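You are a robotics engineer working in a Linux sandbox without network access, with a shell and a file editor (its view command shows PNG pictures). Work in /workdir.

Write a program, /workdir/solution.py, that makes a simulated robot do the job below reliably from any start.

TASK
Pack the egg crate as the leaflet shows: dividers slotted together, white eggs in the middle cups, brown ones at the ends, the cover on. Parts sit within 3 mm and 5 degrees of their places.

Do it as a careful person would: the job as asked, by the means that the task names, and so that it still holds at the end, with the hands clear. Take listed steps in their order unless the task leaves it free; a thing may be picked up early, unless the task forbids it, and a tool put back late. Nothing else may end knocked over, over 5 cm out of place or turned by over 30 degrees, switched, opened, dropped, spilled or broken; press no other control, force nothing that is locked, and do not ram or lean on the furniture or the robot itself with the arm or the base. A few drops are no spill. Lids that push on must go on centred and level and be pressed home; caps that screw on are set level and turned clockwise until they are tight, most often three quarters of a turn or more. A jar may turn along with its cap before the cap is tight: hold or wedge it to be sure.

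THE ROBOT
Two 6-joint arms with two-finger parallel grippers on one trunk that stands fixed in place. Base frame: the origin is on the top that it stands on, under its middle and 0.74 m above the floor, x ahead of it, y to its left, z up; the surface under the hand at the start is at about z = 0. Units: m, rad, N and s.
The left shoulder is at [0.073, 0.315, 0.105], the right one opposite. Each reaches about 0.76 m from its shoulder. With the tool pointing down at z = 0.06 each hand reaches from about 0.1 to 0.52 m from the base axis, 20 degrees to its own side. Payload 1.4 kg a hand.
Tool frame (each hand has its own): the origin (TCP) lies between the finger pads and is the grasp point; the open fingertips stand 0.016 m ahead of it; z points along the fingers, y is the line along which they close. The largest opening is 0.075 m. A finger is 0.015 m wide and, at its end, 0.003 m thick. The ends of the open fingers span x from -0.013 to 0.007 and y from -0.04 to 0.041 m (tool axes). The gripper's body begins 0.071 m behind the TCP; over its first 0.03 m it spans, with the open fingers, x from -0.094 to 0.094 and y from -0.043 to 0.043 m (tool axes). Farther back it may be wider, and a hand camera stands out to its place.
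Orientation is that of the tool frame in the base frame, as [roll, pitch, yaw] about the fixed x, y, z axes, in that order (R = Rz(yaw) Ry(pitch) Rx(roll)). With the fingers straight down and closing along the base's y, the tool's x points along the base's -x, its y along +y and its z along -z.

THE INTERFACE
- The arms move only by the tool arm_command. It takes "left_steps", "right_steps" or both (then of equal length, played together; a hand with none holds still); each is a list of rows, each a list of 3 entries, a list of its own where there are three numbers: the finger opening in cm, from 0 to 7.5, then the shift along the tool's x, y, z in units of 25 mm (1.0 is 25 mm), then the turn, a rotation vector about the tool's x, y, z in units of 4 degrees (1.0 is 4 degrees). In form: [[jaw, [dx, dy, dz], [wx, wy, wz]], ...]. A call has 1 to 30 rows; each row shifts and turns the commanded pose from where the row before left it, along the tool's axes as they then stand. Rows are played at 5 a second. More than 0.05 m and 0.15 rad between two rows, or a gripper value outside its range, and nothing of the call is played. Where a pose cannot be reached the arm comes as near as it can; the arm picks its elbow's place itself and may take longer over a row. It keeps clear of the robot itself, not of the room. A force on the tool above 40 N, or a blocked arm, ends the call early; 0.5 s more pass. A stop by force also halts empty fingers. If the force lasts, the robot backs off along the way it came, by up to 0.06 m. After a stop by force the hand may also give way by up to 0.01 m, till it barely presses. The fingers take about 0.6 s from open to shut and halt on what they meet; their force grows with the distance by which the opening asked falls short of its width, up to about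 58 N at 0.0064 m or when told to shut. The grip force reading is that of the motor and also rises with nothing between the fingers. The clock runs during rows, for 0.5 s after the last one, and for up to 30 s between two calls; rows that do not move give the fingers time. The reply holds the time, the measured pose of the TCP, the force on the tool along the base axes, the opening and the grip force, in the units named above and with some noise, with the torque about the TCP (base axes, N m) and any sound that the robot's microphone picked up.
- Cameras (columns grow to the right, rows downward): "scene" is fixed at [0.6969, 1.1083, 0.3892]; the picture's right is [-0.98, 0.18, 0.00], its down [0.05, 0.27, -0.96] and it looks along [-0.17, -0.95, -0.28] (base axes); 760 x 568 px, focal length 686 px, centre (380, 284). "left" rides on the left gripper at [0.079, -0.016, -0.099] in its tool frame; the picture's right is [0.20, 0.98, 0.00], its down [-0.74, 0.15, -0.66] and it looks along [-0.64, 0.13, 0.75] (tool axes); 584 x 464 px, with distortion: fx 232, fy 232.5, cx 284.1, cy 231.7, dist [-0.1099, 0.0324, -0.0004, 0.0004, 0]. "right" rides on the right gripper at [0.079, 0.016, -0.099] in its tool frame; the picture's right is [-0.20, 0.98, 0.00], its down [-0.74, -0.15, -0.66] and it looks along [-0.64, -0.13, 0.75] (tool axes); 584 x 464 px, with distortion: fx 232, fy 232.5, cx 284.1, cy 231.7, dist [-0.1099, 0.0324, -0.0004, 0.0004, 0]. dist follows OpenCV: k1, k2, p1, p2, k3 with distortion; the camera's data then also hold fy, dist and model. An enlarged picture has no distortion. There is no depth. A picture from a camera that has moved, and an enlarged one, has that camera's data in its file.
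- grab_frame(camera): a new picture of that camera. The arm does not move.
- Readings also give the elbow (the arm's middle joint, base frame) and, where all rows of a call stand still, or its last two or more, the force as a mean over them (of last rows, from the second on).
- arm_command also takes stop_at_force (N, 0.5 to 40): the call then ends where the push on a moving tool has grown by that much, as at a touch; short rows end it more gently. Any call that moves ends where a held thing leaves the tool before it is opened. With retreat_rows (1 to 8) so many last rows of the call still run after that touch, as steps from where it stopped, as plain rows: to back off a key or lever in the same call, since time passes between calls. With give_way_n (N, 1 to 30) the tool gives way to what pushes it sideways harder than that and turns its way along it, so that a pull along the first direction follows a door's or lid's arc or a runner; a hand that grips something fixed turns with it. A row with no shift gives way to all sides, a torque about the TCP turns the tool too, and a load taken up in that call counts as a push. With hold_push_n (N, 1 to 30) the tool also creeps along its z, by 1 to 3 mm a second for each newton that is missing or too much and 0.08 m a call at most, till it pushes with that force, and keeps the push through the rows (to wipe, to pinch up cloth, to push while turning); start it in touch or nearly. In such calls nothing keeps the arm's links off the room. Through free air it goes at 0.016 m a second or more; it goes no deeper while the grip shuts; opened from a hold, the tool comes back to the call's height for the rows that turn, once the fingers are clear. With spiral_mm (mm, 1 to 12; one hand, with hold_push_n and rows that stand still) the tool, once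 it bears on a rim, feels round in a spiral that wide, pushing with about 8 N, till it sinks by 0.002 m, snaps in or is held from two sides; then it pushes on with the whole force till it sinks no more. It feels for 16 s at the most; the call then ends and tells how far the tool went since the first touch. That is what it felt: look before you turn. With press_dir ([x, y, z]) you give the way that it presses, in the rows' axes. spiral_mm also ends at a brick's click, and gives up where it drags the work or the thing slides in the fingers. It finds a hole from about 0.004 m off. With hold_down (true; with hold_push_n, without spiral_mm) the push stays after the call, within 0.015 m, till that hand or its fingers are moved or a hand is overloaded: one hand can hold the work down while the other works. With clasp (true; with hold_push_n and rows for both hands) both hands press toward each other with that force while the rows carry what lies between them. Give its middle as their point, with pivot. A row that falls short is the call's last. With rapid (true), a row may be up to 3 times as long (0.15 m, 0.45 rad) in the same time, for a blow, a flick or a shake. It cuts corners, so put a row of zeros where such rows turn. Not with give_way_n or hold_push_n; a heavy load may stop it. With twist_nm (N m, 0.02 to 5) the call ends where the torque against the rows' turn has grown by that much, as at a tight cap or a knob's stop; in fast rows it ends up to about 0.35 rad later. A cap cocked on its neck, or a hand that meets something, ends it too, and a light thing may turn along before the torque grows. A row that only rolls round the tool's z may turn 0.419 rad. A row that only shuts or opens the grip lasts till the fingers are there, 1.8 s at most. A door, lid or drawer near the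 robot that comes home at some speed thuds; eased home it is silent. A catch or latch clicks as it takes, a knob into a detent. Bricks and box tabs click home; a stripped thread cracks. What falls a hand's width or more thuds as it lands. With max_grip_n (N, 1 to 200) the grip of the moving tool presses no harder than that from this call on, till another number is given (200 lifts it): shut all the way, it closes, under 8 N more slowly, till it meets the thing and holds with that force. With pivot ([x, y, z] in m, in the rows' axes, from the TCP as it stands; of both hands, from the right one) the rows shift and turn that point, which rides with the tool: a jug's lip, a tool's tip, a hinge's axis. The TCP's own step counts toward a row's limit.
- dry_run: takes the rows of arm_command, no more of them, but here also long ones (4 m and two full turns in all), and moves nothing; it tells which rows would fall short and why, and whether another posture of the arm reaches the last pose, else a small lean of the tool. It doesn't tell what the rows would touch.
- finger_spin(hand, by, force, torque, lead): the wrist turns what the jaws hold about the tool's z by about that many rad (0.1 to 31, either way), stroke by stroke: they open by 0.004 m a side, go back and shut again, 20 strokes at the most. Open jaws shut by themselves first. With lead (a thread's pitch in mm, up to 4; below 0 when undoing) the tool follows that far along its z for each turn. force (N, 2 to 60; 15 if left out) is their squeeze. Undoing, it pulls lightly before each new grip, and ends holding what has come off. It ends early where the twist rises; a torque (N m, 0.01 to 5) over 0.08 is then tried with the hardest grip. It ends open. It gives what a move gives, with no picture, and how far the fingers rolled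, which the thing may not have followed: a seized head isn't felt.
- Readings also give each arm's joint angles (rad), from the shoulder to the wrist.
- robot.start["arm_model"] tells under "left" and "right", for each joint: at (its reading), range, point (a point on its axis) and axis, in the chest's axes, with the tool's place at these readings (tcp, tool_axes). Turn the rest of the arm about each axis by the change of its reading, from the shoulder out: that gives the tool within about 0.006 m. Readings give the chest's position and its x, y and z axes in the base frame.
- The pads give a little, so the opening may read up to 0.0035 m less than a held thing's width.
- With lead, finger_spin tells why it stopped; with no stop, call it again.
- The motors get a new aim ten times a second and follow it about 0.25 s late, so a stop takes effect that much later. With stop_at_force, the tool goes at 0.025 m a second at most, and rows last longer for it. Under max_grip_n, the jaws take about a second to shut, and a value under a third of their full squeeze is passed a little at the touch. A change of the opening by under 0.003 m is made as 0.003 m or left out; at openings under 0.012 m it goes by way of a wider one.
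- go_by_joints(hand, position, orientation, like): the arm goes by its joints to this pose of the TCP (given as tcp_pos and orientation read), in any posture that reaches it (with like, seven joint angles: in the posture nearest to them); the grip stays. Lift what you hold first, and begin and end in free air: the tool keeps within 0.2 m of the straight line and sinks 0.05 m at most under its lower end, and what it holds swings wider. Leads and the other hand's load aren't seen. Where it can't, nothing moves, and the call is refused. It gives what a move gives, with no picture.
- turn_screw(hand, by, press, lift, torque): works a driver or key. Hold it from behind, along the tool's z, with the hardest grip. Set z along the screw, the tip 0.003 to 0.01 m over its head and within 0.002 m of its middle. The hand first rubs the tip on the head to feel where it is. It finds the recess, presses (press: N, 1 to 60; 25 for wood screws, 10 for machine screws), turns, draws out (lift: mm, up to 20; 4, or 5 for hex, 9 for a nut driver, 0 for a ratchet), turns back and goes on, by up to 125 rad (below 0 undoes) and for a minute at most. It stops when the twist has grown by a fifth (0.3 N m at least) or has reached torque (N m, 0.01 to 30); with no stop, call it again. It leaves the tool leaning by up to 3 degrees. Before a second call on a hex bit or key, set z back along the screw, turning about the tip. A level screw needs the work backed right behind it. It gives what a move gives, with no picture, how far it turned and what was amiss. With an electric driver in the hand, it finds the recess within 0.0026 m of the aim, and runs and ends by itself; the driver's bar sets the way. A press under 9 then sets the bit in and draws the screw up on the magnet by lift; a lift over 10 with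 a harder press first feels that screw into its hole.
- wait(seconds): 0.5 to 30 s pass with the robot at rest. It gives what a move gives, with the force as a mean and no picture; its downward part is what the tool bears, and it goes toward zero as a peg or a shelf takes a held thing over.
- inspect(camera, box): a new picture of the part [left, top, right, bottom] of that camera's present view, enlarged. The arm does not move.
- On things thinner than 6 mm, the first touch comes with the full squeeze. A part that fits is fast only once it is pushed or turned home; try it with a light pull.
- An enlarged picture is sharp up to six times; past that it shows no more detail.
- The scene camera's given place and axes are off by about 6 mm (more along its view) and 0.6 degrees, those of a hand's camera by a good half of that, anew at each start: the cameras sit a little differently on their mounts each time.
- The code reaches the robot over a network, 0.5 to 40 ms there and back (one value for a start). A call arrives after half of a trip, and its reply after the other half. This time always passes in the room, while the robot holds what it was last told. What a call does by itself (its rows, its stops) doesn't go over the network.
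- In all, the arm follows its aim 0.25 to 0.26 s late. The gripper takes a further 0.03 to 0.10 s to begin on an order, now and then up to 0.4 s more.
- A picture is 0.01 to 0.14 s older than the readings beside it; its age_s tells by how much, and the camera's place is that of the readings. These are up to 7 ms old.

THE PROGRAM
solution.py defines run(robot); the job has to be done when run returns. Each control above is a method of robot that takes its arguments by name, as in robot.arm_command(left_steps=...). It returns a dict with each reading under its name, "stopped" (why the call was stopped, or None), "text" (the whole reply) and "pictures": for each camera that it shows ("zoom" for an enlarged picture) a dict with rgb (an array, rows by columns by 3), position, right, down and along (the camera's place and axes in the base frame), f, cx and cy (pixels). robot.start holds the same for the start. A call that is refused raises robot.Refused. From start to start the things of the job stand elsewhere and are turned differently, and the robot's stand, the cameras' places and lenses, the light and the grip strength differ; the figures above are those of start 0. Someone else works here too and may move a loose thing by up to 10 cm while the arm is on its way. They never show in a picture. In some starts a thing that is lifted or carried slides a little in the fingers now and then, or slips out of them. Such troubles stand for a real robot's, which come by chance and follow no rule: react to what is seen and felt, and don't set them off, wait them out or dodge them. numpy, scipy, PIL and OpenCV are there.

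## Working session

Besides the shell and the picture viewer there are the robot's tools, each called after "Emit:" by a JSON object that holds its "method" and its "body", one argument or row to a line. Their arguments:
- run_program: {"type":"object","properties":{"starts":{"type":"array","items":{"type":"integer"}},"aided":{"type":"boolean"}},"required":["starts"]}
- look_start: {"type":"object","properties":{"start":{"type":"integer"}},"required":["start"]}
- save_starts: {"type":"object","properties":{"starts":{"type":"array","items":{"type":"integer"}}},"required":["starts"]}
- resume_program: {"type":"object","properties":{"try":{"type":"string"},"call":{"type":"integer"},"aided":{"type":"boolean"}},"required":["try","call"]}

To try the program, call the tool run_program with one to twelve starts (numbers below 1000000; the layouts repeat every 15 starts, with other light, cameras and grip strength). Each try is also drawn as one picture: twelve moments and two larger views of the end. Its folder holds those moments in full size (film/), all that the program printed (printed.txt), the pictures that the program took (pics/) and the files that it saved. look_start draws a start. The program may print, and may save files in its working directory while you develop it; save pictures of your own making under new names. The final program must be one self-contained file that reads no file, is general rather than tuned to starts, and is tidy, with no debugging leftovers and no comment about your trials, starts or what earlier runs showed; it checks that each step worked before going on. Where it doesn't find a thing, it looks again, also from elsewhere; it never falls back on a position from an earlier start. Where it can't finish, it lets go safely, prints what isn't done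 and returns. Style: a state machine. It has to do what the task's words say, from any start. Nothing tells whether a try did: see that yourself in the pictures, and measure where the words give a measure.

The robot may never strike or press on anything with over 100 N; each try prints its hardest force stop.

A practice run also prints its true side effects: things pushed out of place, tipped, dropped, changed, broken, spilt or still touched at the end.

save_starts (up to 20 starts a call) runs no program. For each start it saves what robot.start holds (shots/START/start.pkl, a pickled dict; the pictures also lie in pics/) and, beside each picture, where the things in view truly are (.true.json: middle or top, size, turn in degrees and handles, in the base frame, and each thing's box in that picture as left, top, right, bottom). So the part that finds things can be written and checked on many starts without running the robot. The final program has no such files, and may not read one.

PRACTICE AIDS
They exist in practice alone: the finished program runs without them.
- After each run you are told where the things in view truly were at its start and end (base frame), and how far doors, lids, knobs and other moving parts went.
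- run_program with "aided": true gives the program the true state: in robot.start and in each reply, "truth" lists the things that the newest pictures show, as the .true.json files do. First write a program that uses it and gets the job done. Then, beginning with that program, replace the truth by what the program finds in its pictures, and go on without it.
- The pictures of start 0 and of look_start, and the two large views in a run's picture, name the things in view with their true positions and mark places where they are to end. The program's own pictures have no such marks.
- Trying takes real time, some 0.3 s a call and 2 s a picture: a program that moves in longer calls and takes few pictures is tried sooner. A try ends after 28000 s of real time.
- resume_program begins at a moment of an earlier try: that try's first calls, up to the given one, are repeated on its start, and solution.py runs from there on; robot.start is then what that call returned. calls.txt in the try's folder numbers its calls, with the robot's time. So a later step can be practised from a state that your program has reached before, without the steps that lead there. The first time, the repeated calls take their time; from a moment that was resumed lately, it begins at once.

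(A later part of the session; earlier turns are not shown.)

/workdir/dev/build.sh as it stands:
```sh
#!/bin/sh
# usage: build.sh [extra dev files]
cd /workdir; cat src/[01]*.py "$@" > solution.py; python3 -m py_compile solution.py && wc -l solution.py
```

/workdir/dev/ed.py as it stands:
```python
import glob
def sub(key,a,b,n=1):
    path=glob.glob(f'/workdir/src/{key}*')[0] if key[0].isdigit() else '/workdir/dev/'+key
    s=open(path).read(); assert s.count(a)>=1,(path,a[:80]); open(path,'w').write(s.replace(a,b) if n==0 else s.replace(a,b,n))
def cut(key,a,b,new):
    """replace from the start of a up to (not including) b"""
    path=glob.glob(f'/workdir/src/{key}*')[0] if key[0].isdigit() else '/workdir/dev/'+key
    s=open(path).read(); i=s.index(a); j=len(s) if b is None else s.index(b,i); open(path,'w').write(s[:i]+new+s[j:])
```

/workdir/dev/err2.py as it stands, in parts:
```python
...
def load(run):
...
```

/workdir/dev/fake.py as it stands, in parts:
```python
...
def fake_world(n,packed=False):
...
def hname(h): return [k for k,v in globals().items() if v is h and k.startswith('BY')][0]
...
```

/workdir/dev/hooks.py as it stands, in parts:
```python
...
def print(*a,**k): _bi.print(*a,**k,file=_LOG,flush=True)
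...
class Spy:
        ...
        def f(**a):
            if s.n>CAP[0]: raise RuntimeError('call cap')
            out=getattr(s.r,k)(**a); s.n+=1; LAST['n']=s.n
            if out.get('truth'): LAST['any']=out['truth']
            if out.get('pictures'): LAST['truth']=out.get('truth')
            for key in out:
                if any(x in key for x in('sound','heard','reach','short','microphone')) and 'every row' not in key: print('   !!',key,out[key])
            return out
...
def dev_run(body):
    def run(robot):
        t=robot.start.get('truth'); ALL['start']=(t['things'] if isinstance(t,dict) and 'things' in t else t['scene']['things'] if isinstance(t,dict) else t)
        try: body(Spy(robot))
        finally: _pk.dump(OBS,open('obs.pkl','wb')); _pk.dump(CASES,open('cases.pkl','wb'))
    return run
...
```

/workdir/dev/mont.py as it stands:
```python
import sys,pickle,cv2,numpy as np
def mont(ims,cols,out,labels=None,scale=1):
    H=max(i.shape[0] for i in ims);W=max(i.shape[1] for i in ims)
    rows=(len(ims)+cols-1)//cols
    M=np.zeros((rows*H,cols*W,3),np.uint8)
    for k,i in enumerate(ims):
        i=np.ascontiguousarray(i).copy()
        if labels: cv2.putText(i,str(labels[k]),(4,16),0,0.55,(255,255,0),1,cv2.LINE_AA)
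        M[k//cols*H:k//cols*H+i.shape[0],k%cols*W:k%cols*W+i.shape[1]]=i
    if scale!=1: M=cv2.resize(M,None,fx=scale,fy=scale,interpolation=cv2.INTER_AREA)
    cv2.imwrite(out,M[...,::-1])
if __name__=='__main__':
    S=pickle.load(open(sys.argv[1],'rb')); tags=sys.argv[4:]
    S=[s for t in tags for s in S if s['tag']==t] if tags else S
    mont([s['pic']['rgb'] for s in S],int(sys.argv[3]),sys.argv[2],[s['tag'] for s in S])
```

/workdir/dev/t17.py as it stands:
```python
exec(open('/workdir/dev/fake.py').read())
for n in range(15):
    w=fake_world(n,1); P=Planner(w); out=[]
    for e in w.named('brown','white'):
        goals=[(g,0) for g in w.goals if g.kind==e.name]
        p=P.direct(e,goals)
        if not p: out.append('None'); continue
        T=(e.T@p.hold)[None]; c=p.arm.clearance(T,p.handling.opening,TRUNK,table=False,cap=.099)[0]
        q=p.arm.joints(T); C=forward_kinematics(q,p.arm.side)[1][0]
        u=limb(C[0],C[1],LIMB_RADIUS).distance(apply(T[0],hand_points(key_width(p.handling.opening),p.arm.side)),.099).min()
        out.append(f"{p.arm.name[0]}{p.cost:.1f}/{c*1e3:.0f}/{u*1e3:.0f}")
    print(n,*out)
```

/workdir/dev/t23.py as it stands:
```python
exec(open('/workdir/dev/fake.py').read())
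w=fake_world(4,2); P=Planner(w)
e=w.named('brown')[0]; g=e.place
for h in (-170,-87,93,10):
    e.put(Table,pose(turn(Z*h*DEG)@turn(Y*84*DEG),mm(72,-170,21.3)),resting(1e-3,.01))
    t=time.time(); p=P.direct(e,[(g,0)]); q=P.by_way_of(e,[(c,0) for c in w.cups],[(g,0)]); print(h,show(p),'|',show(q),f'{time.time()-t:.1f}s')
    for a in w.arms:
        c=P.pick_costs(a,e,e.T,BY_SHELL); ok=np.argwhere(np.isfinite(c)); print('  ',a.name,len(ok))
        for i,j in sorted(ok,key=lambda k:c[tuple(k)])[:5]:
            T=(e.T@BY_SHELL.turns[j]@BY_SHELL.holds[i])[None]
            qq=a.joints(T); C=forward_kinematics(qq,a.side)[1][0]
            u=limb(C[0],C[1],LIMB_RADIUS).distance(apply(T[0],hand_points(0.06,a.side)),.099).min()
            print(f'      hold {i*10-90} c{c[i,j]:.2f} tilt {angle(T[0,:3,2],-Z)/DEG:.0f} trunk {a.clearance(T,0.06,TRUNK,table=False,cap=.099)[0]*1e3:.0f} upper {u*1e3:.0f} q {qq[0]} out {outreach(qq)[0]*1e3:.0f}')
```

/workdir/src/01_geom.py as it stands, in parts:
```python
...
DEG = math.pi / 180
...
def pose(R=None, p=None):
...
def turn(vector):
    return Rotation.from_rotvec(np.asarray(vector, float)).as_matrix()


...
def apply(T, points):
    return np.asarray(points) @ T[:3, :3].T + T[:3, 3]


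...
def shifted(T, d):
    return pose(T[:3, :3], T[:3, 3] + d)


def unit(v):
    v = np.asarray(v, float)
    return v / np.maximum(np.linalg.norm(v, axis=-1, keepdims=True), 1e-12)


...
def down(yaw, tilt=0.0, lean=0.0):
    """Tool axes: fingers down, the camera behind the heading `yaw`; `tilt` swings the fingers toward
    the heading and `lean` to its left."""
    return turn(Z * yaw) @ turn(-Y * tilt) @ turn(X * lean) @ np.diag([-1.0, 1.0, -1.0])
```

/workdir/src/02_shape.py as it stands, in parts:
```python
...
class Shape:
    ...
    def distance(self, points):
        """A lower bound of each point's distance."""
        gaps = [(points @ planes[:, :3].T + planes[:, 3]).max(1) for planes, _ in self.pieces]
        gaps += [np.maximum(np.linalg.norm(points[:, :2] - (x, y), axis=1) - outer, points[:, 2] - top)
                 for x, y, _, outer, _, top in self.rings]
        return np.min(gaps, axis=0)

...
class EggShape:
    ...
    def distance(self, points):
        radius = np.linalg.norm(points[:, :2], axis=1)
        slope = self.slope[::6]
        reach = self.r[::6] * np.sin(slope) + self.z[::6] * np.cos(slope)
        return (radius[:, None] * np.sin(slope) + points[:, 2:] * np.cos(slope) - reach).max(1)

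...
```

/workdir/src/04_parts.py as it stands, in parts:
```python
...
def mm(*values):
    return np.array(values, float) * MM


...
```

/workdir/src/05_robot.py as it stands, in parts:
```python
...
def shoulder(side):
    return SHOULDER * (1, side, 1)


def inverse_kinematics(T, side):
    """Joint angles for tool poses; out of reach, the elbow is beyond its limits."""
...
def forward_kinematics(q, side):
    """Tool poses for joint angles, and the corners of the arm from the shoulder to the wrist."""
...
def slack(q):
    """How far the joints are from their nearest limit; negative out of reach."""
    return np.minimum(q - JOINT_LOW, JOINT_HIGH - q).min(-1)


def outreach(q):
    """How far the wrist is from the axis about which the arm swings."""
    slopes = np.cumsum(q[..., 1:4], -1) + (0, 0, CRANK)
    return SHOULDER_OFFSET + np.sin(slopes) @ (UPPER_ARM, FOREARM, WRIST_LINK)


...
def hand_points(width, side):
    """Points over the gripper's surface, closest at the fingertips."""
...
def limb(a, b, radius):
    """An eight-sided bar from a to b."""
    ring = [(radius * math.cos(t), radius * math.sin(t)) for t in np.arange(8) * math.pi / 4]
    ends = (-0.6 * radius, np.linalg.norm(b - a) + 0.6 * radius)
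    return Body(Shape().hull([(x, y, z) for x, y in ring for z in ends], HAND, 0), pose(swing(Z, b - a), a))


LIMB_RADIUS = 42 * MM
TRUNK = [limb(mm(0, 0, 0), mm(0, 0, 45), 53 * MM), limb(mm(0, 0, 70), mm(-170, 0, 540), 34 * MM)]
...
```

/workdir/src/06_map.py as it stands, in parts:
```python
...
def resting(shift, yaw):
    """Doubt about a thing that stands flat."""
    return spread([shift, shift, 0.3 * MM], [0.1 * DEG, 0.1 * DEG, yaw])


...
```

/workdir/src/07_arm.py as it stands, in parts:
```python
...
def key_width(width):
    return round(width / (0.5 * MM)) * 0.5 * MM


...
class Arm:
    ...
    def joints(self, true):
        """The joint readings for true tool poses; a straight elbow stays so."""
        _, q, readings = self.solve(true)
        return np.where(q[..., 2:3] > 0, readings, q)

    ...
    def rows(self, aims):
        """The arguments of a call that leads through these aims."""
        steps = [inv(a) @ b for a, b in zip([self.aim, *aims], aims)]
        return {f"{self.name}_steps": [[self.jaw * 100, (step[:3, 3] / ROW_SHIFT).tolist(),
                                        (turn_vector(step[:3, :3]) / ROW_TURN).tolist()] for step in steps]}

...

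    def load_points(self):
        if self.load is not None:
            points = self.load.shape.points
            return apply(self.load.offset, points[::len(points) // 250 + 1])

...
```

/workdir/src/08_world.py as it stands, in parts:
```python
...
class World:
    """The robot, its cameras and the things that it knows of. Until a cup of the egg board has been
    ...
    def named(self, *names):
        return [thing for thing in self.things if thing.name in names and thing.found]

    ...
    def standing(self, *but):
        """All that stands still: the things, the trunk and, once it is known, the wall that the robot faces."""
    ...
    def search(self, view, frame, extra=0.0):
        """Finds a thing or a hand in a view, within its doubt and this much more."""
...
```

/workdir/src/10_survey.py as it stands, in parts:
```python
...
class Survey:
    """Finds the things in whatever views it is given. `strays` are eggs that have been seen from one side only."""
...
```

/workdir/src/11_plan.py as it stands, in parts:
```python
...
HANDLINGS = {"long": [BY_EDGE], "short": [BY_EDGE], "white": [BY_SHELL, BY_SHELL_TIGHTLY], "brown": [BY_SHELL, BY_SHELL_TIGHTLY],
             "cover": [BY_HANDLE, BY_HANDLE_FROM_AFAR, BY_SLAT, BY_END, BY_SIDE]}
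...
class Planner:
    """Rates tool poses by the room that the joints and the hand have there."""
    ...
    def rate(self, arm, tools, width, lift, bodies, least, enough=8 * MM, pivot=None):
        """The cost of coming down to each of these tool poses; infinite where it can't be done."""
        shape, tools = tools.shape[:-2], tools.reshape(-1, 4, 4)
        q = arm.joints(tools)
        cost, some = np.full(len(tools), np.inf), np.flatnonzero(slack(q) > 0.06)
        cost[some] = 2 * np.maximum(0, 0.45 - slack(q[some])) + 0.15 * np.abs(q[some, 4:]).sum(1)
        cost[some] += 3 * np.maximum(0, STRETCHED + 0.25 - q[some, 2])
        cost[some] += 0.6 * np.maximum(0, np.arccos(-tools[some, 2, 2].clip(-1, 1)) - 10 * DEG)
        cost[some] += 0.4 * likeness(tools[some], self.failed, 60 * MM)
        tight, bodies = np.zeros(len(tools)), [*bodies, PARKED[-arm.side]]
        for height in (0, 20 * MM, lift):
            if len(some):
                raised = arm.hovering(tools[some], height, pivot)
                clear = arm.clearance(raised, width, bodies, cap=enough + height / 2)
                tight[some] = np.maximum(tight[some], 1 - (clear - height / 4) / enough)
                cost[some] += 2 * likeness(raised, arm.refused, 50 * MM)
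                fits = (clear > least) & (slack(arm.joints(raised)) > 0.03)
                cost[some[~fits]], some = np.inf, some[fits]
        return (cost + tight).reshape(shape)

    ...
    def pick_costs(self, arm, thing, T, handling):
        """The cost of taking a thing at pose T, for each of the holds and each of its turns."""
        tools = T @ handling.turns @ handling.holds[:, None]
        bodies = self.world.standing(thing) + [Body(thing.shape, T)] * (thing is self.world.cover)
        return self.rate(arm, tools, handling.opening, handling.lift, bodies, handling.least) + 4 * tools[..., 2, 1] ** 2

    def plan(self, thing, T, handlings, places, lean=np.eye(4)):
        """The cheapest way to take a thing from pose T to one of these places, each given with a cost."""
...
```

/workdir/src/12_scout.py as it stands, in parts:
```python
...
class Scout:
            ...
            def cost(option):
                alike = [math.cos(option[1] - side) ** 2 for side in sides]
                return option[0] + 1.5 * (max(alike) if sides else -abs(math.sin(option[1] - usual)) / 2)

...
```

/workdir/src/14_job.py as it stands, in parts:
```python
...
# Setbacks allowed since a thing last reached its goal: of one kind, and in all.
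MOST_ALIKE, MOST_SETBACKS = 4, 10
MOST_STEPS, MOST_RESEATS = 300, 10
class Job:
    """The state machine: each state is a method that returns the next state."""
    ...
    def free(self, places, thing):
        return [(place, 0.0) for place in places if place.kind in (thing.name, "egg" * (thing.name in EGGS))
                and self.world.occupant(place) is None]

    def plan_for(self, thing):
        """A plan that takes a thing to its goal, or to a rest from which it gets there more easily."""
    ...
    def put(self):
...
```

```bash
cd /workdir && cat > dev/exp20.py <<'EOF'

def _body(robot):
    w=World(robot); rng=np.random.default_rng(1); out=[]
    for k in range(170):
        arm=w.arms[k%2]; q0=inverse_kinematics(arm.read,arm.side)
        while True:
            r=rng.uniform(0.07,0.15); h=q0[0]+rng.uniform(-.5,.5)
            R=turn(Z*h)@turn(rng.normal(0,.25,3)*(1,1,0))@down(rng.uniform(-2,2),0)
            T=pose(R,shoulder(arm.side)*(1,1,0)+(r*math.cos(h),r*math.sin(h),rng.uniform(.02,.12)))
            q=inverse_kinematics(T,arm.side)
            if slack(q)>.03 and outreach(q)>.095: break
        mid=inverse_kinematics(shifted(T,0.11*np.array([math.cos(h),math.sin(h),0])),arm.side)
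        if slack(mid)<0.02: continue
        qs=np.vstack([np.linspace(q0,mid,6)[1:],np.linspace(mid,q,26)[1:]])
        aims=list(forward_kinematics(qs,arm.side)[0])
        try: text=robot.dry_run(**arm.rows(aims))['text']
        except robot.Refused as e: text='REFUSED '+str(e)
        out.append((arm.side,qs,text))
    _pk.dump(out,open('self.pkl','wb')); _bi.print(len(out),out[0][2][:300])
run=dev_run(_body)
EOF
sh dev/build.sh dev/hooks.py dev/exp20.py
```

```text
2643 solution.py
```

Emit:
{"method": "run_program", "body": {
  "starts": [4],
  "aided": true
}}

```text
start 4: the program ran to its end; ended at 3 s after 167 calls; force stops 0; side effects: none; picture: runs/058_start4/film.png
truly, at the start (base frame, m): egg crate middle [0.391, 0.246, 0.014], turned -112.0 degrees; long divider middle [0.583, 0.435, 0.019], turned -135.0 degrees; short divider middle [0.52, 0.499, 0.019], turned -135.0 degrees; short divider middle [0.552, 0.467, 0.019], turned -135.0 degrees; brown hen egg middle [0.211, 0.015, 0.038], turned -135.0 degrees; white hen egg middle [0.267, 0.07, 0.038], turned -135.0 degrees; brown hen egg middle [0.156, -0.04, 0.038], turned -135.0 degrees; brown hen egg middle [0.211, 0.125, 0.038], turned -135.0 degrees; white hen egg middle [0.101, 0.015, 0.038], turned -135.0 degrees; brown hen egg middle [0.156, 0.07, 0.038], turned -135.0 degrees; crate cover middle [0.747, 0.358, 0.047], turned -147.0 degrees; leaflet middle [0.499, -0.087, 0.133], turned -138.0 degrees
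truly, at the end (base frame, m): egg crate middle [0.391, 0.246, 0.014], turned -112.0 degrees; long divider middle [0.583, 0.435, 0.019], turned -135.0 degrees; short divider middle [0.52, 0.499, 0.019], turned -135.0 degrees; short divider middle [0.552, 0.467, 0.019], turned -135.0 degrees; brown hen egg middle [0.211, 0.015, 0.038], turned -135.0 degrees; white hen egg middle [0.267, 0.07, 0.038], turned -135.0 degrees; brown hen egg middle [0.156, -0.04, 0.038], turned -135.0 degrees; brown hen egg middle [0.211, 0.125, 0.038], turned -135.0 degrees; white hen egg middle [0.101, 0.015, 0.038], turned -135.0 degrees; brown hen egg middle [0.156, 0.07, 0.038], turned -135.0 degrees; crate cover middle [0.747, 0.358, 0.047], turned -147.0 degrees; leaflet middle [0.499, -0.087, 0.133], turned -138.0 degrees
167 left hand would fall short: row 22, 23, 24, 25, 26, 27, 28, 29, 30 (row 22: the arm would meet the robot's body; short by 0.007 m and 0.0 rad; no clear posture reaches the last pose from here; it does with the tool turned by [-0.244, -0.105, -0.017] rad about the base axes)
```

```bash
cd /workdir && cat > dev/t24.py <<'EOF'
exec(open('/workdir/dev/lib.py').read())
import re
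D=pickle.load(open('/workdir/runs/058_start4/self.pkl','rb'))
def feats(side,q):
    T,C=forward_kinematics(q,side); P=apply(T,hand_points(0.075,side))
    col=TRUNK[2 if side>0 else 3].distance(P,.099); up=limb(C[0],C[1],LIMB_RADIUS).distance(P,.099)
    # distances to the axes
    def seg(P,a,b):
        t=np.clip((P-a)@(b-a)/((b-a)@(b-a)),0,1); return np.linalg.norm(P-a-t[:,None]*(b-a),axis=1)
    s=shoulder(side)
    cam=apply(T,mm(94,-16*side,-116))[None]
    return [col.min()*1e3,up.min()*1e3,seg(cam,s*(1,1,0),s)[0]*1e3,seg(cam,C[0],C[1])[0]*1e3,seg(P,C[0],C[1]).min()*1e3,q[5]*side,P[up.argmin(),2]*1e3]
rows=[];free=[]
for side,qs,text in D:
    m=re.search(r'\(row (\d+): ([^;]*);',text)
    if m and 'meet' in m.group(2):
        k=int(m.group(1))-1; rows.append(feats(side,(qs[k]+qs[k-1])/2)+[k])
    elif not m: free.append(feats(side,qs[-1]))
    else: print(m.group(2))
rows=np.array(rows); free=np.array(free); np.set_printoptions(precision=1)
print(len(rows),len(free))
r=rows[np.argsort(rows[:,5])]; print(r[::3])
print('pcts',np.percentile(rows[:,:5],[5,25,50,75,95],axis=0))
print('free min(col,up)',np.sort(np.minimum(free[:,0],free[:,1]))[:30])
EOF
python3 dev/t24.py
```

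```text
98 69
[[  0.6  -3.8 165.9 148.9  39.6  -1.7 100.3  21. ]
 [ -1.    3.8 218.  206.1  45.8  -1.5 114.9  29. ]
 [  8.    0.8 192.  181.4  46.8  -1.2 108.4  25. ]
 [ 30.5  22.3 191.6 179.7  76.3  -1.2  82.4  22. ]
 [ -0.    0.8 182.6 155.9  41.5  -0.9  93.5  21. ]
 [  4.4   3.3 171.3 149.8  45.   -0.9 108.5  21. ]
 [ 26.3  16.6 149.5 137.7  64.9  -0.8  89.4  27. ]
 [  1.2  -3.2 133.3 103.8  39.5  -0.5  96.6  21. ]
 [-13.3 -15.9  73.2  54.7  24.6  -0.4 107.9  21. ]
 [ 25.8  32.5 128.7  99.4  76.9  -0.4 196.7  26. ]
 [ 11.8 -20.3  90.9  52.3  19.8  -0.3 170.1  24. ]
 [ -1.3  -7.1  79.8  51.9  32.3  -0.2 180.6  27. ]
 [-14.2 -14.9  75.2  52.   24.6  -0.1 126.2  22. ]
 [ -0.9 -16.4  83.3  51.6  24.1  -0.  140.5  28. ]
 [ -9.3 -12.4  70.4  51.   26.8   0.1 107.6  21. ]
 [ -8.8  -7.9  73.   53.4  32.6   0.1 122.2  14. ]
 [  0.2 -12.8  89.   51.3  26.1   0.1 140.6  27. ]
 [ -7.8  -8.2  83.8  57.4  31.    0.2 122.8  20. ]
 [  2.4 -14.6  84.   52.8  24.3   0.2 143.7  17. ]
 [ 14.7 -12.6  91.5  54.8  26.2   0.2 155.1  24. ]
 [  1.3  -3.9  90.3  61.   36.9   0.4 143.6  15. ]
 [  6.   -0.5 125.   61.3  39.5   0.4 192.4  26. ]
 [-10.7 -13.4  74.   52.4  26.7   0.4 129.7  23. ]
 [  0.2   4.   86.6  65.   43.8   0.5 142.8  29. ]
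 [ 16.1  -4.8 101.7  62.5  36.    0.5 170.6  24. ]
 [ -0.2   4.3  88.7  78.4  48.6   0.6  95.5  23. ]
 [ 23.3  20.5 127.6  95.8  60.7   0.6 119.2  29. ]
 [ -0.5  -3.9 116.5  94.9  37.4   0.7 105.8  18. ]
 [  4.7   2.3 139.1  99.4  46.6   0.7  89.8  25. ]
 [  0.3   4.9 116.8 109.2  40.3   0.9  90.6  25. ]
 [ -2.9  -4.6 112.8 104.5  38.7   1.  106.8  28. ]
 [  4.9   7.5 163.3 144.5  48.8   1.1 122.5  23. ]
 [  5.7   1.1 177.7 150.1  46.4   1.2 102.8  29. ]]
pcts [[ -9.4 -21.2  73.1  46.7  18.7]
 [ -0.6 -11.3  89.5  53.1  27.8]
 [  3.6  -0.9 117.7  85.   39.6]
 [ 16.    4.1 148.4 130.6  46.8]
 [ 36.8  22.5 197.6 184.6  74.5]]
free min(col,up) [-25.6 -21.1 -19.6 -13.8 -13.3 -12.7  -9.1  -6.4  -6.2  -2.9  -2.2  -2.2  -1.   -0.7   1.8   2.    2.5   2.6   3.    3.3   3.3   4.    4.6   4.6   5.1   5.5   5.6   5.8
   5.9   6.6]
```

```bash
cd /workdir && cat >> dev/t24.py <<'EOF'
np.set_printoptions(precision=2)
def more(side,q):
    T,C=forward_kinematics(q,side); u=limb(C[0],C[1],LIMB_RADIUS)
    loc=hand_points(0.075,side); P=apply(T,loc); d=np.minimum(u.distance(P,.099),TRUNK[2 if side>0 else 3].distance(P,.099))
    return f"wrist {u.distance(C[3:],.2)*1e3} out {outreach(q)*1e3:.0f} nearest {loc[d.argmin()]*1e3} d {d.min()*1e3:.0f} z {T[2,3]*1e3:.0f}"
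for side,qs,text in D:
    m=re.search(r'\(row (\d+): ([^;]*);',text)
    if m:
        k=int(m.group(1))-1; q=(qs[k]+qs[k-1])/2; f=feats(side,q)
        if min(f[:2])>9: print(side,k,q,more(side,q), re.search(r'short: row ([\d, ]+)',text).group(1)[:30])
EOF
python3 dev/t24.py | tail -n +42
```

```text
1 27 [ 0.83 -0.54  2.38  0.91  0.16  0.83] wrist [125.55  99.11] out 138 nearest [ 14.  -65.5 -72. ] d 12 z 30 28, 29, 30 
1 27 [ 1.67 -0.43  2.25  0.98 -0.06 -0.8 ] wrist [149.89 127.03] out 162 nearest [ 14.   65.5 -54. ] d 17 z 43 28, 29, 30 
1 17 [ 1.17 -0.34  2.33  0.94 -0.22 -1.4 ] wrist [144.53 117.98] out 160 nearest [-38.   65.5 -72. ] d 23 z 25 18, 19, 20, 21, 22, 23, 24, 25
1 29 [ 1.02 -0.36  2.13  1.18  0.15  0.64] wrist [172.3  143.05] out 171 nearest [ 14.  -65.5 -54. ] d 21 z 70 30 
1 28 [ 1.1  -0.18  2.04  1.29 -0.09 -0.26] wrist [185.16 154.68] out 196 nearest [112.   3. -92.] d 10 z 71 29, 30 
1 14 [ 1.59 -0.4   2.28  1.01 -0.07 -1.23] wrist [139.92 114.32] out 159 nearest [-12.   65.5 -54. ] d 19 z 36 15, 16, 17, 18, 19, 20, 21, 22
1 20 [ 1.38 -0.51  2.27  0.99 -0.12 -0.45] wrist [150.78 125.19] out 150 nearest [112.   3. -92.] d 18 z 48 21, 22, 23, 24, 25, 26, 27, 28
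1 21 [ 1.95 -0.14  2.16  1.06 -0.3  -0.49] wrist [170.2  146.86] out 197 nearest [ 14.   65.5 -54. ] d 32 z 39 22, 23, 24, 25, 26, 27, 28, 29
1 25 [ 1.12 -0.27  2.2   1.07  0.01  0.74] wrist [164.   136.74] out 177 nearest [ 14.  -65.5 -54. ] d 14 z 35 26, 27, 28, 29, 30 
1 26 [ 1.74 -0.14  2.14  1.08 -0.24 -0.39] wrist [168.11 145.34] out 199 nearest [112.   3. -92.] d 26 z 41 27, 28, 29, 30 
1 23 [ 1.21 -0.13  2.09  1.17  0.21 -1.02] wrist [180.68 154.81] out 203 nearest [ 14.   65.5 -54. ] d 34 z 39 24, 25, 26, 27, 28, 29, 30 
1 28 [ 1.61 -0.    2.18  1.02 -0.48 -0.37] wrist [154.59 134.15] out 205 nearest [ 112.    3. -134.] d 35 z 31 29, 30 
1 27 [ 1.7  -0.17  2.07  1.2  -0.01 -0.37] wrist [174.89 148.91] out 199 nearest [112.   3. -92.] d 22 z 57 28, 29, 30 
1 25 [ 1.27 -0.04  2.04  1.37  0.05 -0.39] wrist [185.33 149.6 ] out 205 nearest [ 5.3 37.5 16. ] d 16 z 68 26, 27, 28, 29, 30 
1 19 [ 0.79 -0.35  2.18  1.16  0.15 -0.63] wrist [152.01 122.52] out 166 nearest [  6.23  50.11 -24.  ] d 21 z 49 20, 21, 22, 23, 24, 25, 26, 27
1 22 [ 2.12 -0.48  2.42  0.84 -0.41 -1.19] wrist [125.43  99.35] out 141 nearest [-12.   65.5 -72. ] d 22 z 37 23, 24, 25, 26, 27, 28, 29, 30
```

```bash
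cd /workdir && cat > /tmp/e.py <<'EOF'
exec(open('/workdir/dev/ed.py').read())
sub('07','''    def load_points(self):''','''    def own_room(self, tools, width):
        """For each true tool pose, how far the hand stays from the line through the arm's own base and upper arm."""
        corners = forward_kinematics(self.joints(tools), self.side)[1]
        points = hand_points(key_width(width), self.side) @ tools[:, :3, :3].swapaxes(1, 2) + tools[:, None, :3, 3] - corners[:, :1]
        return np.linalg.norm(np.cross(points, unit(corners[:, 1:2] - corners[:, :1])), axis=-1).min(1)

    def load_points(self):''')
sub('11','''        tight, bodies = np''','''        cost[some] += np.interp(arm.own_room(tools[some], width), mm(40, 80), (2.5, 0))
        tight, bodies = np''')
sub('14','MOST_ALIKE, MOST_SETBACKS = 4, 10','MOST_ALIKE, MOST_SETBACKS = 7, 16')
EOF
python3 /tmp/e.py; python3 dev/t23.py | grep -v "^   [lr]"| cut -c1-170; python3 dev/t17.py; grep -h "EXAM" runs/0[3-5]*/log.txt | grep -c "tilt 8"
```

```text
-170 left BY_SHELL_TIGHTLY c6.57 tilt 37 hold [-4.484 -2.589 10.531] -> brown [385.661 312.869] -112 | right BY_SHELL c4.98 tilt 20 hold [-8.418 -2.256  2.947] -> egg [15
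      hold 110 c2.98 tilt 30 trunk 33 upper 99 q [-1.473  0.531  1.306  0.733 -0.446  1.453] out 421
      hold 120 c3.02 tilt 39 trunk 33 upper 99 q [-1.403  0.55   1.316  0.728 -0.641  1.523] out 422
      hold -90 c1.88 tilt 16 trunk 29 upper 24 q [ 1.259 -0.125  2.146  1.156 -0.014  1.07 ] out 194
      hold 80 c2.42 tilt 15 trunk 28 upper 20 q [ 1.868 -0.241  2.218  1.175 -0.024 -1.484] out 170
      hold 70 c2.43 tilt 20 trunk 26 upper 20 q [ 2.039 -0.193  2.233  1.157 -0.149 -1.316] out 173
      hold -80 c2.50 tilt 15 trunk 26 upper 22 q [ 1.409 -0.207  2.173  1.149 -0.135  1.21 ] out 183
      hold 60 c2.59 tilt 28 trunk 26 upper 21 q [ 2.192 -0.103  2.241  1.149 -0.262 -1.157] out 178
-87 None | right BY_SHELL_TIGHTLY c9.66 tilt 31 hold [-6.928  4.     7.   ] -> egg [211.    125.309] -135 1.0s
93 None | right BY_SHELL c5.72 tilt 14 hold [-8.715  0.     2.947] -> egg [155.846 -40.154] -135 2.4s
      hold 70 c3.17 tilt 14 trunk 3 upper -14 q [ 1.529 -0.046  2.084  1.097 -0.004 -0.096] out 216
      hold 70 c3.44 tilt 20 trunk 6 upper -11 q [ 1.355  0.017  2.055  1.136  0.188 -0.36 ] out 223
      hold 60 c3.70 tilt 28 trunk 11 upper 1 q [ 1.404  0.186  1.958  1.223  0.147 -0.342] out 247
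10 left BY_SHELL c3.99 tilt 37 hold [-8.093  2.168  5.961] -> brown [385.661 312.869] -112 | right BY_SHELL c3.14 tilt 44 hold [-7.823  0.     7.379] -> egg [155.846 -40.
      hold 60 c2.25 tilt 28 trunk 38 upper 99 q [-1.297  0.644  1.246  0.79  -0.463 -1.438] out 434
      hold 70 c2.31 tilt 20 trunk 37 upper 99 q [-1.356  0.588  1.272  0.778 -0.276 -1.508] out 427
      hold 50 c2.33 tilt 37 trunk 39 upper 99 q [-1.247  0.723  1.195  0.828 -0.643 -1.362] out 443
      hold -50 c2.84 tilt 37 trunk 35 upper 99 q [-1.397  0.568  1.272  0.797 -0.615  1.597] out 424
      hold -40 c2.85 tilt 46 trunk 37 upper 99 q [-1.332  0.622  1.238  0.85  -0.802  1.692] out 430
      hold 40 c0.96 tilt 44 trunk 38 upper 41 q [0.764 0.307 2.071 1.213 0.407 0.439] out 227
      hold 50 c1.01 tilt 34 trunk 34 upper 33 q [0.813 0.124 2.133 1.15  0.352 0.544] out 212
      hold 60 c1.32 tilt 28 trunk 38 upper 39 q [1.    0.087 2.083 1.199 0.164 0.866] out 218
      hold 50 c1.39 tilt 37 trunk 39 upper 44 q [0.91  0.226 2.045 1.238 0.244 0.762] out 230
      hold 60 c1.41 tilt 24 trunk 28 upper 24 q [ 0.883 -0.057  2.191  1.099  0.282  0.659] out 194
0 l0.8/99/99 l1.0/99/99 l0.8/77/99 l0.8/99/80 l1.0/23/99 l0.8/82/94
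1 l0.9/99/99 l1.1/99/93 l0.9/45/99 l0.9/57/50 l1.4/10/99 l0.9/62/66
2 l0.9/73/99 l1.1/99/99 l0.9/43/99 l0.9/99/87 l1.1/18/99 l0.9/39/99
3 l1.0/90/99 l1.2/99/93 r10.6/3/8 l1.1/53/56 l1.4/10/99 l1.0/57/56
4 l0.9/99/99 l1.1/99/93 l0.9/45/99 l0.9/57/50 l1.3/10/99 l0.9/62/66
5 l0.8/99/99 l1.1/99/93 l0.9/26/99 l0.9/40/44 l1.3/10/99 l0.8/62/66
6 l1.0/90/99 l1.2/99/93 l1.0/45/99 l1.1/61/63 l1.4/10/99 l1.0/57/56
7 l0.9/73/99 l1.1/99/99 l0.9/43/99 l0.9/93/83 l1.1/18/99 l0.9/41/99
8 r5.8/99/99 r1.1/99/97 r2.0/99/99 r0.9/47/47 r1.2/38/42 r1.0/57/62
9 l0.8/73/99 l1.1/99/99 l0.8/43/99 None l1.1/18/99 l0.8/39/99
10 l0.9/99/99 l1.2/99/99 None l0.9/83/75 l1.2/23/99 l0.9/80/92
11 l0.7/49/48 l1.0/58/62 l1.5/14/99 l1.8/20/30 l2.0/4/37 l0.8/35/42
12 l0.9/90/99 l1.2/99/93 l1.0/15/99 l0.9/53/56 l1.4/10/99 l0.9/57/56
13 l0.8/73/99 l1.0/99/99 l1.4/99/99 l0.7/99/87 l1.0/18/99 l0.7/39/99
14 l0.8/99/99 l1.0/99/93 None l4.3/99/84 l1.3/10/99 l0.8/62/66
20
```

```bash
cd /workdir && for f in runs/0[3-5]*/log.txt; do awk -v f=$f '/EXAM.*tilt 8[0-9] /{e=1} e&&/PLAN/{print f,$0; e=0}' $f; done | sed 's/runs.//; s/.log.txt//; s/PLAN//' | cut -c1-130 | awk '{$1=$1};1' | head -70
```

```text
037_start37 left white at [108.6 -60.36 38.13] BY_SHELL cost 1.80 tilt 2 -> white [417.4 207.49 40.68]
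037_start37 right white at [ 58.21 -42.92 25.52] BY_SHELL_TIGHTLY cost 8.80 tilt 45 -> egg [101.36 -55.38 38.2 ]
037_start41 left brown at [ 85.39 140.41 38.52] BY_SHELL cost 0.85 tilt 10 -> brown [270.23 266.05 40.6 ]
045_start41 left brown at [258.51 127.31 21.2 ] BY_SHELL cost 2.80 tilt 4 -> egg [137.27 84.64 38.84]
045_start41 left brown at [257.76 127.65 21.19] BY_SHELL cost 2.81 tilt 14 -> egg [137.34 84.8 38.88]
045_start44 left brown at [241.92 192.08 21.2 ] BY_SHELL cost 2.40 tilt 44 -> brown [333.58 204. 40.76]
045_start44 left brown at [231.9 186.09 21.22] BY_SHELL cost 2.00 tilt 31 -> brown [333.88 203.72 40.45]
045_start44 right brown at [ -75.67 -145.25 21.11] BY_SHELL cost 3.06 tilt 31 -> egg [153.47 -39.56 38.33]
045_start44 left brown at [261.18 199.35 21.2 ] BY_SHELL cost 3.94 tilt 21 -> egg [208.17 126.03 38.28]
046_start38 right brown at [ 504.85 -249.54 22.39] BY_SHELL cost 2.93 tilt 31 -> egg [ 343.43 -320.38 38.46]
046_start40 right brown at [ 191.58 -167.57 21.29] BY_SHELL cost 2.79 tilt 37 -> brown [418.22 217.26 40.74]
054_start48 right brown at [ 31.74 -157.95 21.18] BY_SHELL cost 2.37 tilt 34 -> brown [472.99 96.02 40.63]
055_start53 right brown at [ 255.89 -389.54 21.27] BY_SHELL cost 2.58 tilt 6 -> egg [ 344.19 -320.48 38.81]
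055_start55 right brown at [ 218.41 -184.47 21.1 ] BY_SHELL cost 2.81 tilt 31 -> brown [418.23 217.65 40.62]
055_start59 left brown at [242.63 191.75 21.19] BY_SHELL cost 2.38 tilt 44 -> brown [335.57 204.48 40.86]
056_start53 right brown at [ 256.01 -388.71 21.27] BY_SHELL cost 2.61 tilt 6 -> egg [ 342.76 -319.96 38.31]
057_start64 right brown at [ 68.26 -170.71 21.15] BY_SHELL cost 3.65 tilt 36 -> brown [383.47 178.43 40.64]
```

```bash
cd /workdir && cat > dev/t25.py <<'EOF'
exec(open('/workdir/dev/fake.py').read())
seed=int(sys.argv[1]); rng=np.random.default_rng(seed); out=[]
for k in range(int(sys.argv[2])):
    n=rng.choice([1,4,6,8,12,13,2,11]); w=fake_world(n,2); J=Job.__new__(Job); J.world=w; J.planner=Planner(w); J.survey=Survey(w)
    e=w.named('brown')[rng.integers(4)]; e.found=False
    while True:
        p=np.array([rng.uniform(-.08,.55),rng.uniform(-.42,.45),.0213])
        d=min(b.distance(p[None],.1)[0] for b in w.standing())
        if 0.0225<d<(0.1 if k%2 else 0.04): break
    h=rng.uniform(-180,180); e.put(Table,pose(turn(Z*h*DEG)@turn(Y*84*DEG),p),resting(1e-3,.01))
    t=time.time(); plan=J.plan_for(e)
    best=min((float(np.min(J.planner.pick_costs(a,e,e.T,H))),a.name[0],hname(H)[8:]) for a in w.arms for H in HANDLINGS['brown'])
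    print(n,(p[:2]*1e3).round(),f'h{h:.0f} d{d*1e3:.0f}',f'{plan.arm.name[0]} {plan.cost:.1f} {plan.place.kind}' if plan else 'NONE',f'pick {best[0]:.1f}{best[1]}{best[2]} {time.time()-t:.0f}s',flush=True)
EOF
export OMP_NUM_THREADS=1 OPENBLAS_NUM_THREADS=1; (python3 dev/t25.py 1 45 > /tmp/a1.txt 2>&1 &  python3 dev/t25.py 2 45 > /tmp/a2.txt 2>&1; wait); cat /tmp/a1.txt /tmp/a2.txt | grep -c .; cat /tmp/a1.txt /tmp/a2.txt | grep "NONE\| [5-9]\.[0-9] [a-z]* pick\| 1[0-9]\.[0-9] [a-z]* pick"
```

```text
90
4 [-29. 324.] h130 d37 l 6.2 brown pick 4.3l_TIGHTLY 2s
2 [-40. 298.] h-121 d39 l 6.6 brown pick 4.4l_TIGHTLY 2s
6 [ 152. -325.] h-107 d40 r 7.3 brown pick 4.2r_TIGHTLY 3s
11 [ 235. -353.] h-4 d59 NONE pick infl 0s
2 [100. 231.] h-21 d25 l 8.4 brown pick 5.3l_TIGHTLY 3s
1 [-59. -46.] h67 d23 NONE pick 4.0r_TIGHTLY 1s
4 [ -47. -236.] h-130 d69 r 6.1 egg pick 2.3r_TIGHTLY 1s
13 [ 315. -249.] h-92 d25 r 6.1 brown pick 3.2r_TIGHTLY 3s
11 [528. 181.] h120 d30 l 6.7 egg pick 3.3l_TIGHTLY 2s
11 [ 214. -182.] h-77 d23 r 9.5 egg pick 6.1r_TIGHTLY 2s
1 [526. 142.] h-80 d28 l 5.2 egg pick 1.0l_TIGHTLY 1s
2 [ -14. -244.] h138 d35 r 6.5 egg pick 3.7r_TIGHTLY 2s
1 [ 445. -334.] h-18 d24 NONE pick infl 0s
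2 [100. 371.] h166 d27 l 11.4 egg pick 7.3l_TIGHTLY 1s
12 [-52. 348.] h21 d68 l 7.9 egg pick 4.1l_TIGHTLY 3s
1 [ 343. -242.] h-87 d27 r 6.3 egg pick 2.7r_TIGHTLY 3s
4 [ 436. -318.] h168 d35 NONE pick infl 1s
13 [  15. -381.] h44 d38 r 8.2 egg pick 3.9r_TIGHTLY 2s
11 [ 208. -179.] h-29 d26 r 10.9 egg pick 6.9r_TIGHTLY 1s
6 [ 382. -369.] h-76 d43 NONE pick infl 0s
4 [ 34. 222.] h-115 d27 l 6.7 egg pick 4.0l_TIGHTLY 2s
1 [116. 211.] h-142 d49 l 6.1 egg pick 2.8l_TIGHTLY 4s
1 [152. 354.] h-62 d51 l 5.4 brown pick 3.0l_TIGHTLY 5s
4 [ 380. -326.] h133 d39 r 6.7 egg pick 3.0r_TIGHTLY 2s
4 [  43. -408.] h147 d52 r 7.6 egg pick 3.7r_TIGHTLY 3s
4 [113. 221.] h43 d39 l 7.7 brown pick 5.1l_TIGHTLY 3s
11 [ -64. -378.] h57 d90 NONE pick infl 1s
11 [-57. -52.] h75 d23 NONE pick 3.4r 1s
11 [ 261. -337.] h112 d52 r 7.3 egg pick 3.5r_TIGHTLY 3s
2 [ 94. 385.] h37 d37 l 5.9 brown pick 3.5l_TIGHTLY 3s
12 [152. 312.] h69 d35 l 5.2 brown pick 3.5l_TIGHTLY 3s
```

```bash
cd /workdir && sh dev/build.sh dev/hooks.py dev/dropc.py dev/job.py
```

```text
2709 solution.py
```

Emit:
{"method": "run_program", "body": {
  "starts": [61,57,64],
  "aided": true
}}

```text
start 61: the program ran to its end; ended at 1007 s after 694 calls; force stops 0; side effects: none; picture: runs/059_start61/film.png
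truly, at the start (base frame, m): egg crate middle [0.403, 0.153, 0.014], turned -126.0 degrees; long divider middle [0.583, 0.435, 0.019], turned -135.0 degrees; short divider middle [0.52, 0.499, 0.019], turned -135.0 degrees; short divider middle [0.552, 0.467, 0.019], turned -135.0 degrees; brown hen egg middle [0.211, 0.015, 0.038], turned -135.0 degrees; white hen egg middle [0.267, 0.07, 0.038], turned -135.0 degrees; brown hen egg middle [0.156, -0.04, 0.038], turned -135.0 degrees; brown hen egg middle [0.211, 0.125, 0.038], turned -135.0 degrees; white hen egg middle [0.101, 0.015, 0.038], turned -135.0 degrees; brown hen egg middle [0.156, 0.07, 0.038], turned -135.0 degrees; crate cover middle [0.758, 0.305, 0.047], turned 93.0 degrees; leaflet middle [0.516, -0.074, 0.133], turned -126.0 degrees
truly, at the end (base frame, m): egg crate middle [0.403, 0.153, 0.014], turned -126.0 degrees; long divider middle [0.403, 0.152, 0.024], turned -126.0 degrees; short divider middle [0.421, 0.177, 0.024], turned 144.0 degrees; short divider middle [0.385, 0.128, 0.024], turned 144.0 degrees; brown hen egg middle [0.463, 0.183, 0.041], turned 89.0 degrees; white hen egg middle [0.427, 0.135, 0.041], turned -82.0 degrees; brown hen egg middle [0.343, 0.122, 0.041], turned -8.0 degrees; brown hen egg middle [0.392, 0.087, 0.041], turned -95.0 degrees; white hen egg middle [0.379, 0.171, 0.041], turned 40.0 degrees; brown hen egg middle [0.415, 0.219, 0.041], turned -139.0 degrees; crate cover middle [0.401, 0.153, 0.058], turned -126.0 degrees; leaflet middle [0.516, -0.074, 0.133], turned -126.0 degrees
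setbacks 3 reseats 6 open [] calls 694 cpu 303

start 57: the program ran to its end; ended at 1101 s after 771 calls; force stops 0; side effects: none; picture: runs/059_start57/film.png
truly, at the start (base frame, m): egg crate middle [0.487, 0.18, 0.014], turned 22.0 degrees; long divider middle [0.583, 0.435, 0.019], turned -135.0 degrees; short divider middle [0.52, 0.499, 0.019], turned -135.0 degrees; short divider middle [0.552, 0.467, 0.019], turned -135.0 degrees; brown hen egg middle [0.211, 0.015, 0.038], turned -135.0 degrees; white hen egg middle [0.267, 0.07, 0.038], turned -135.0 degrees; brown hen egg middle [0.116, -0.125, 0.028], turned -101.0 degrees; brown hen egg middle [0.211, 0.125, 0.038], turned -135.0 degrees; white hen egg middle [0.101, 0.015, 0.038], turned -135.0 degrees; brown hen egg middle [0.156, 0.07, 0.038], turned -135.0 degrees; crate cover middle [0.719, 0.362, 0.047], turned 87.0 degrees; leaflet middle [0.558, -0.073, 0.133], turned -134.0 degrees
truly, at the end (base frame, m): egg crate middle [0.487, 0.18, 0.014], turned 22.0 degrees; long divider middle [0.486, 0.18, 0.024], turned -158.0 degrees; short divider middle [0.515, 0.192, 0.024], turned 112.0 degrees; short divider middle [0.459, 0.169, 0.024], turned 112.0 degrees; brown hen egg middle [0.531, 0.23, 0.041], turned -85.0 degrees; white hen egg middle [0.498, 0.152, 0.041], turned -113.0 degrees; brown hen egg middle [0.42, 0.185, 0.041], turned -100.0 degrees; brown hen egg middle [0.554, 0.174, 0.041], turned 58.0 degrees; white hen egg middle [0.475, 0.207, 0.041], turned 10.0 degrees; brown hen egg middle [0.443, 0.129, 0.041], turned -159.0 degrees; crate cover middle [0.487, 0.179, 0.058], turned 22.0 degrees; leaflet middle [0.558, -0.073, 0.133], turned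 -134.0 degrees
setbacks 4 reseats 5 open [] calls 771 cpu 312

start 64: the program ran to its end; ended at 1100 s after 800 calls; force stops 0; side effects: none; picture: runs/059_start64/film.png
truly, at the start (base frame, m): egg crate middle [0.391, 0.246, 0.014], turned -112.0 degrees; long divider middle [0.583, 0.435, 0.019], turned -135.0 degrees; short divider middle [0.52, 0.499, 0.019], turned -135.0 degrees; short divider middle [0.552, 0.467, 0.019], turned -135.0 degrees; brown hen egg middle [0.211, 0.015, 0.038], turned -135.0 degrees; white hen egg middle [0.267, 0.07, 0.038], turned -135.0 degrees; brown hen egg middle [0.156, -0.04, 0.038], turned -135.0 degrees; brown hen egg middle [0.211, 0.125, 0.038], turned -135.0 degrees; white hen egg middle [0.101, 0.015, 0.038], turned -135.0 degrees; brown hen egg middle [0.156, 0.07, 0.038], turned -135.0 degrees; crate cover middle [0.747, 0.358, 0.047], turned -147.0 degrees; leaflet middle [0.499, -0.087, 0.133], turned -138.0 degrees
truly, at the end (base frame, m): egg crate middle [0.391, 0.246, 0.014], turned -112.0 degrees; short divider middle [0.402, 0.274, 0.024], turned 158.0 degrees; short divider middle [0.379, 0.218, 0.024], turned 158.0 degrees; brown hen egg middle [0.386, 0.312, 0.041], turned -144.0 degrees; white hen egg middle [0.363, 0.257, 0.041], turned -87.0 degrees; brown hen egg middle [0.396, 0.179, 0.041], turned -93.0 degrees; brown hen egg middle [0.341, 0.201, 0.041], turned 76.0 degrees; white hen egg middle [0.419, 0.235, 0.041], turned 35.0 degrees; brown hen egg middle [0.441, 0.29, 0.041], turned 40.0 degrees; crate cover middle [0.391, 0.244, 0.058], turned -112.0 degrees; leaflet middle [0.499, -0.087, 0.133], turned -138.0 degrees
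setbacks 5 reseats 8 open [] calls 800 cpu 320
```

```bash
cd /workdir && cp -r src bak/src_059 && python3 dev/sum.py 059 | cut -c1-330
```

```text
#### 059_start57
[[] leaf 4/0.2 cove 6/-0.0 crat 5/0.3 long 5/0.1 b4 b4 w4 w5 b4 b5(tilt 2/0 h-88)] L:long/25 L:short/15 L:short/15 EXAM(b,,None,0/1.6) L:brown/11(SHELL 113,-123,29->brown 415,185) e e e 
  *239 row 9 (left hand): the held thing left the tool; the command* SEARCH@250 [[]] EXAM(b,,None,74/71.8) L:brown/12(SHELL 292,238,21->egg 207,125) e e e L:cover/50(END 713,364,-0->spot 340,390) L:cover/20(HANDLE 340,390,0->cover 481,181) DROP 74 
  *425 injected 1.* SEARCH@427 [[]] FALLEN cover [450.14 281.63  34.43] TRUE d[-5.81 -0.34 -0.85] tilt 28 (est 28.0) UNCOVER@431 L:cover/30(HANDLE 450,282,34->spot 340,420) 
  *463 The brown one doesn't sit well.* 
  *463 The brown one doesn't sit well.* INSP b6/5.9 b8/5.6 b3/2.5 b1/3.3 e L:brown/15(SHELL_TIGHTLY 526,230,40->brown 525,231) 
  *510 The brown one doesn't sit well.* L:brown/21(SHELL_TIGHTLY 525,230,40->brown 525,231) INSP b3/2.7 b1/3.0 L:cover/20(HANDLE 340,420,0->cover 481,180) DROP 14 
  *573 injected 2.* SEARCH@575 [[]] FALLEN cover [479.19 185.92  18.36] TRUE d[-5.24  0.95 -0.88] tilt 7 (est 7.0) UNCOVER@577 L:cover/17(HANDLE_FROM_AFAR 479,186,18->spot 310,330) 
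  *612 The brown one doesn't sit well.* INSP b3/2.1 b1/4.0 L:brown/24(SHELL_TIGHTLY 548,175,40->brown 548,175) INSP b3/2.1 L:cover/20(HANDLE 310,330,0->cover 481,180) DROP 19 
  *660 injected 3.* SEARCH@662 [[]] FALLEN cover [467.98 187.96  25.08] TRUE d[-5.54  0.78 -0.99] tilt 13 (est 12.9) UNCOVER@664 L:cover/16(HANDLE 468,188,25->spot 310,330) 
  *700 The brown one doesn't sit well.* INSP b9/7.8 b3/2.2 e INSP b3/2.6 L:cover/20(HANDLE 311,330,0->cover 481,180) 
  *769 The crate is packed.*
#### 059_start61
[[] leaf 2/0.8 cove 9/1.0 crat 5/0.2 long 9/0.6 w3 b2 b3 b2 b3 w4] L:long/25 L:short/20 L:short/15 e e e e e e L:cover/50(END 755,312,0->spot 340,480) L:cover/10(HANDLE 340,480,-0->cover 401,155) DROP 35 
  *327 injected 1.* SEARCH@329 [[]] FALLEN cover [412.8  187.87  36.26] TRUE d[-2.51  4.   -1.12] tilt 19 (est 18.9) UNCOVER@331 L:cover/12(HANDLE 413,188,36->spot 310,390) 
  *364 The brown one doesn't sit well.* 
  *364 The brown one doesn't sit well.* INSP b4/4.9 b2/3.9 L:brown/25(SHELL 342,125,41->brown 341,125) L:brown/13(SHELL_TIGHTLY 459,187,41->brown 460,186) L:cover/10(HANDLE 310,390,-0->cover 400,155) DROP 85 
  *441 injected 2.* SEARCH@443 [[]] FALLEN cover [379.48 236.04  31.73] TRUE d[-3.26  3.66 -2.04] tilt 27 (est 26.6) UNCOVER@445 L:cover/28(HANDLE_FROM_AFAR 379,236,32->spot 310,390) 
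  *479 The brown one doesn't sit well.* INSP b6/5.8 b4/1.1 L:brown/9(SHELL 341,124,41->brown 341,124) INSP b4/1.3 L:cover/10(HANDLE 310,390,-0->cover 400,155) DROP 42 
  *529 injected 3.* SEARCH@531 [[]] FALLEN cover [364.2  185.57  33.61] TRUE d[-2.38  2.69 -0.36] tilt 27 (est 27.1) UNCOVER@533 L:cover/29(HANDLE_FROM_AFAR 364,186,34->spot 280,390) 
  *568 The brown one doesn't sit well.* 
  *568 The brown one doesn't sit well.* INSP b7/6.3 b15/10.3 L:brown/11(SHELL 341,123,41->brown 341,124) L:brown/21(SHELL 461,185,41->brown 460,186) 
  *627 The brown one doesn't sit well.* INSP b3/3.8 L:brown/13(SHELL 460,186,41->brown 460,186) L:cover/10(HANDLE 280,390,-0->cover 400,155) 
  *692 The crate is packed.*
#### 059_start64
[[] leaf 13/0.2 cove 11/0.2 crat 11/-0.3 long 10/-0.3 b11 w12 b11 b11 w12 b12] L:long/25 L:short/15 L:short/15 e e J:white e e e e L:cover/65(HANDLE_FROM_AFAR 735,356,-0->spot 370,540) L:cover/10(HANDLE 371,541,0->cover 375,243) DROP 28 
  *347 injected 1.* SEARCH@349 [[]] FALLEN cover [416.47 299.92  22.15] TRUE d[-15.15  -3.86  -0.46] tilt 10 (est 10.1) UNCOVER@351 L:cover/13(HANDLE 417,300,22->spot 250,450) 
  *367 row 5 (left hand): the held thing left the tool; the command* SEARCH@369 [[]] FALLEN cover [401.65 306.86  20.73] TRUE d[-14.42   1.29   1.13] tilt 10 (est 10.0) UNCOVER@373 L:cover/10(HANDLE 402,307,21->spot 250,450) 
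  *408 The brown one doesn't sit well.* 
  *408 The white one doesn't sit well.* 
  *408 The brown one doesn't sit well.* INSP b11/9.1 w11/10.1 b7/5.4 w2/3.3 b4/2.9 L:white/10(SHELL_TIGHTLY 349,255,41->white 348,254) L:brown/9(SHELL 324,198,41->brown 325,199) L:brown/5(SHELL 371,309,41->brown 371,310) INSP w2/3.0 b4/3.2 L:cover/10(HANDLE 250,450,0->cover 375,243) DROP 82 
  *518 injected 2.* SEARCH@520 [[]] FALLEN cover [343.83 331.57  19.69] TRUE d[-15.22  -1.74  -1.41] tilt 13 (est 13.1) UNCOVER@522 L:cover/13(HANDLE_FROM_AFAR 344,332,20->spot 220,450) J:brown 
  *556 The brown one doesn't sit well.* 
  *556 The white one doesn't sit well.* 
  *556 The brown one doesn't sit well.* 
  *556 The brown one doesn't sit well.* INSP b27/19.4 w9/6.9 b7/4.8 b4/4.5 L:white/10(SHELL 348,256,41->white 348,255) L:brown/12(SHELL 324,195,41->brown 325,199) L:brown/7(SHELL 427,287,41->brown 426,287) e INSP b3/2.0 b2/3.0 L:cover/10(HANDLE 220,450,-0->cover 375,243) DROP -17 
  *692 injected 3.* SEARCH@694 [[]] FALLEN cover [378.58 248.15  18.42] TRUE d[-15.4   -2.43  -0.62] tilt 5 (est 4.4) UNCOVER@696 L:cover/6(HANDLE 379,248,18->spot 280,450) J:cover 
  *729 The brown one doesn't sit well.* INSP b11/9.0 L:brown/2(SHELL_TIGHTLY 325,200,41->brown 324,199) INSP b2/3.0 L:cover/10(HANDLE 281,450,-0->cover 375,243) 
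  *778 the crate one isn't where it was.* 
  *798 The crate is packed.*
```

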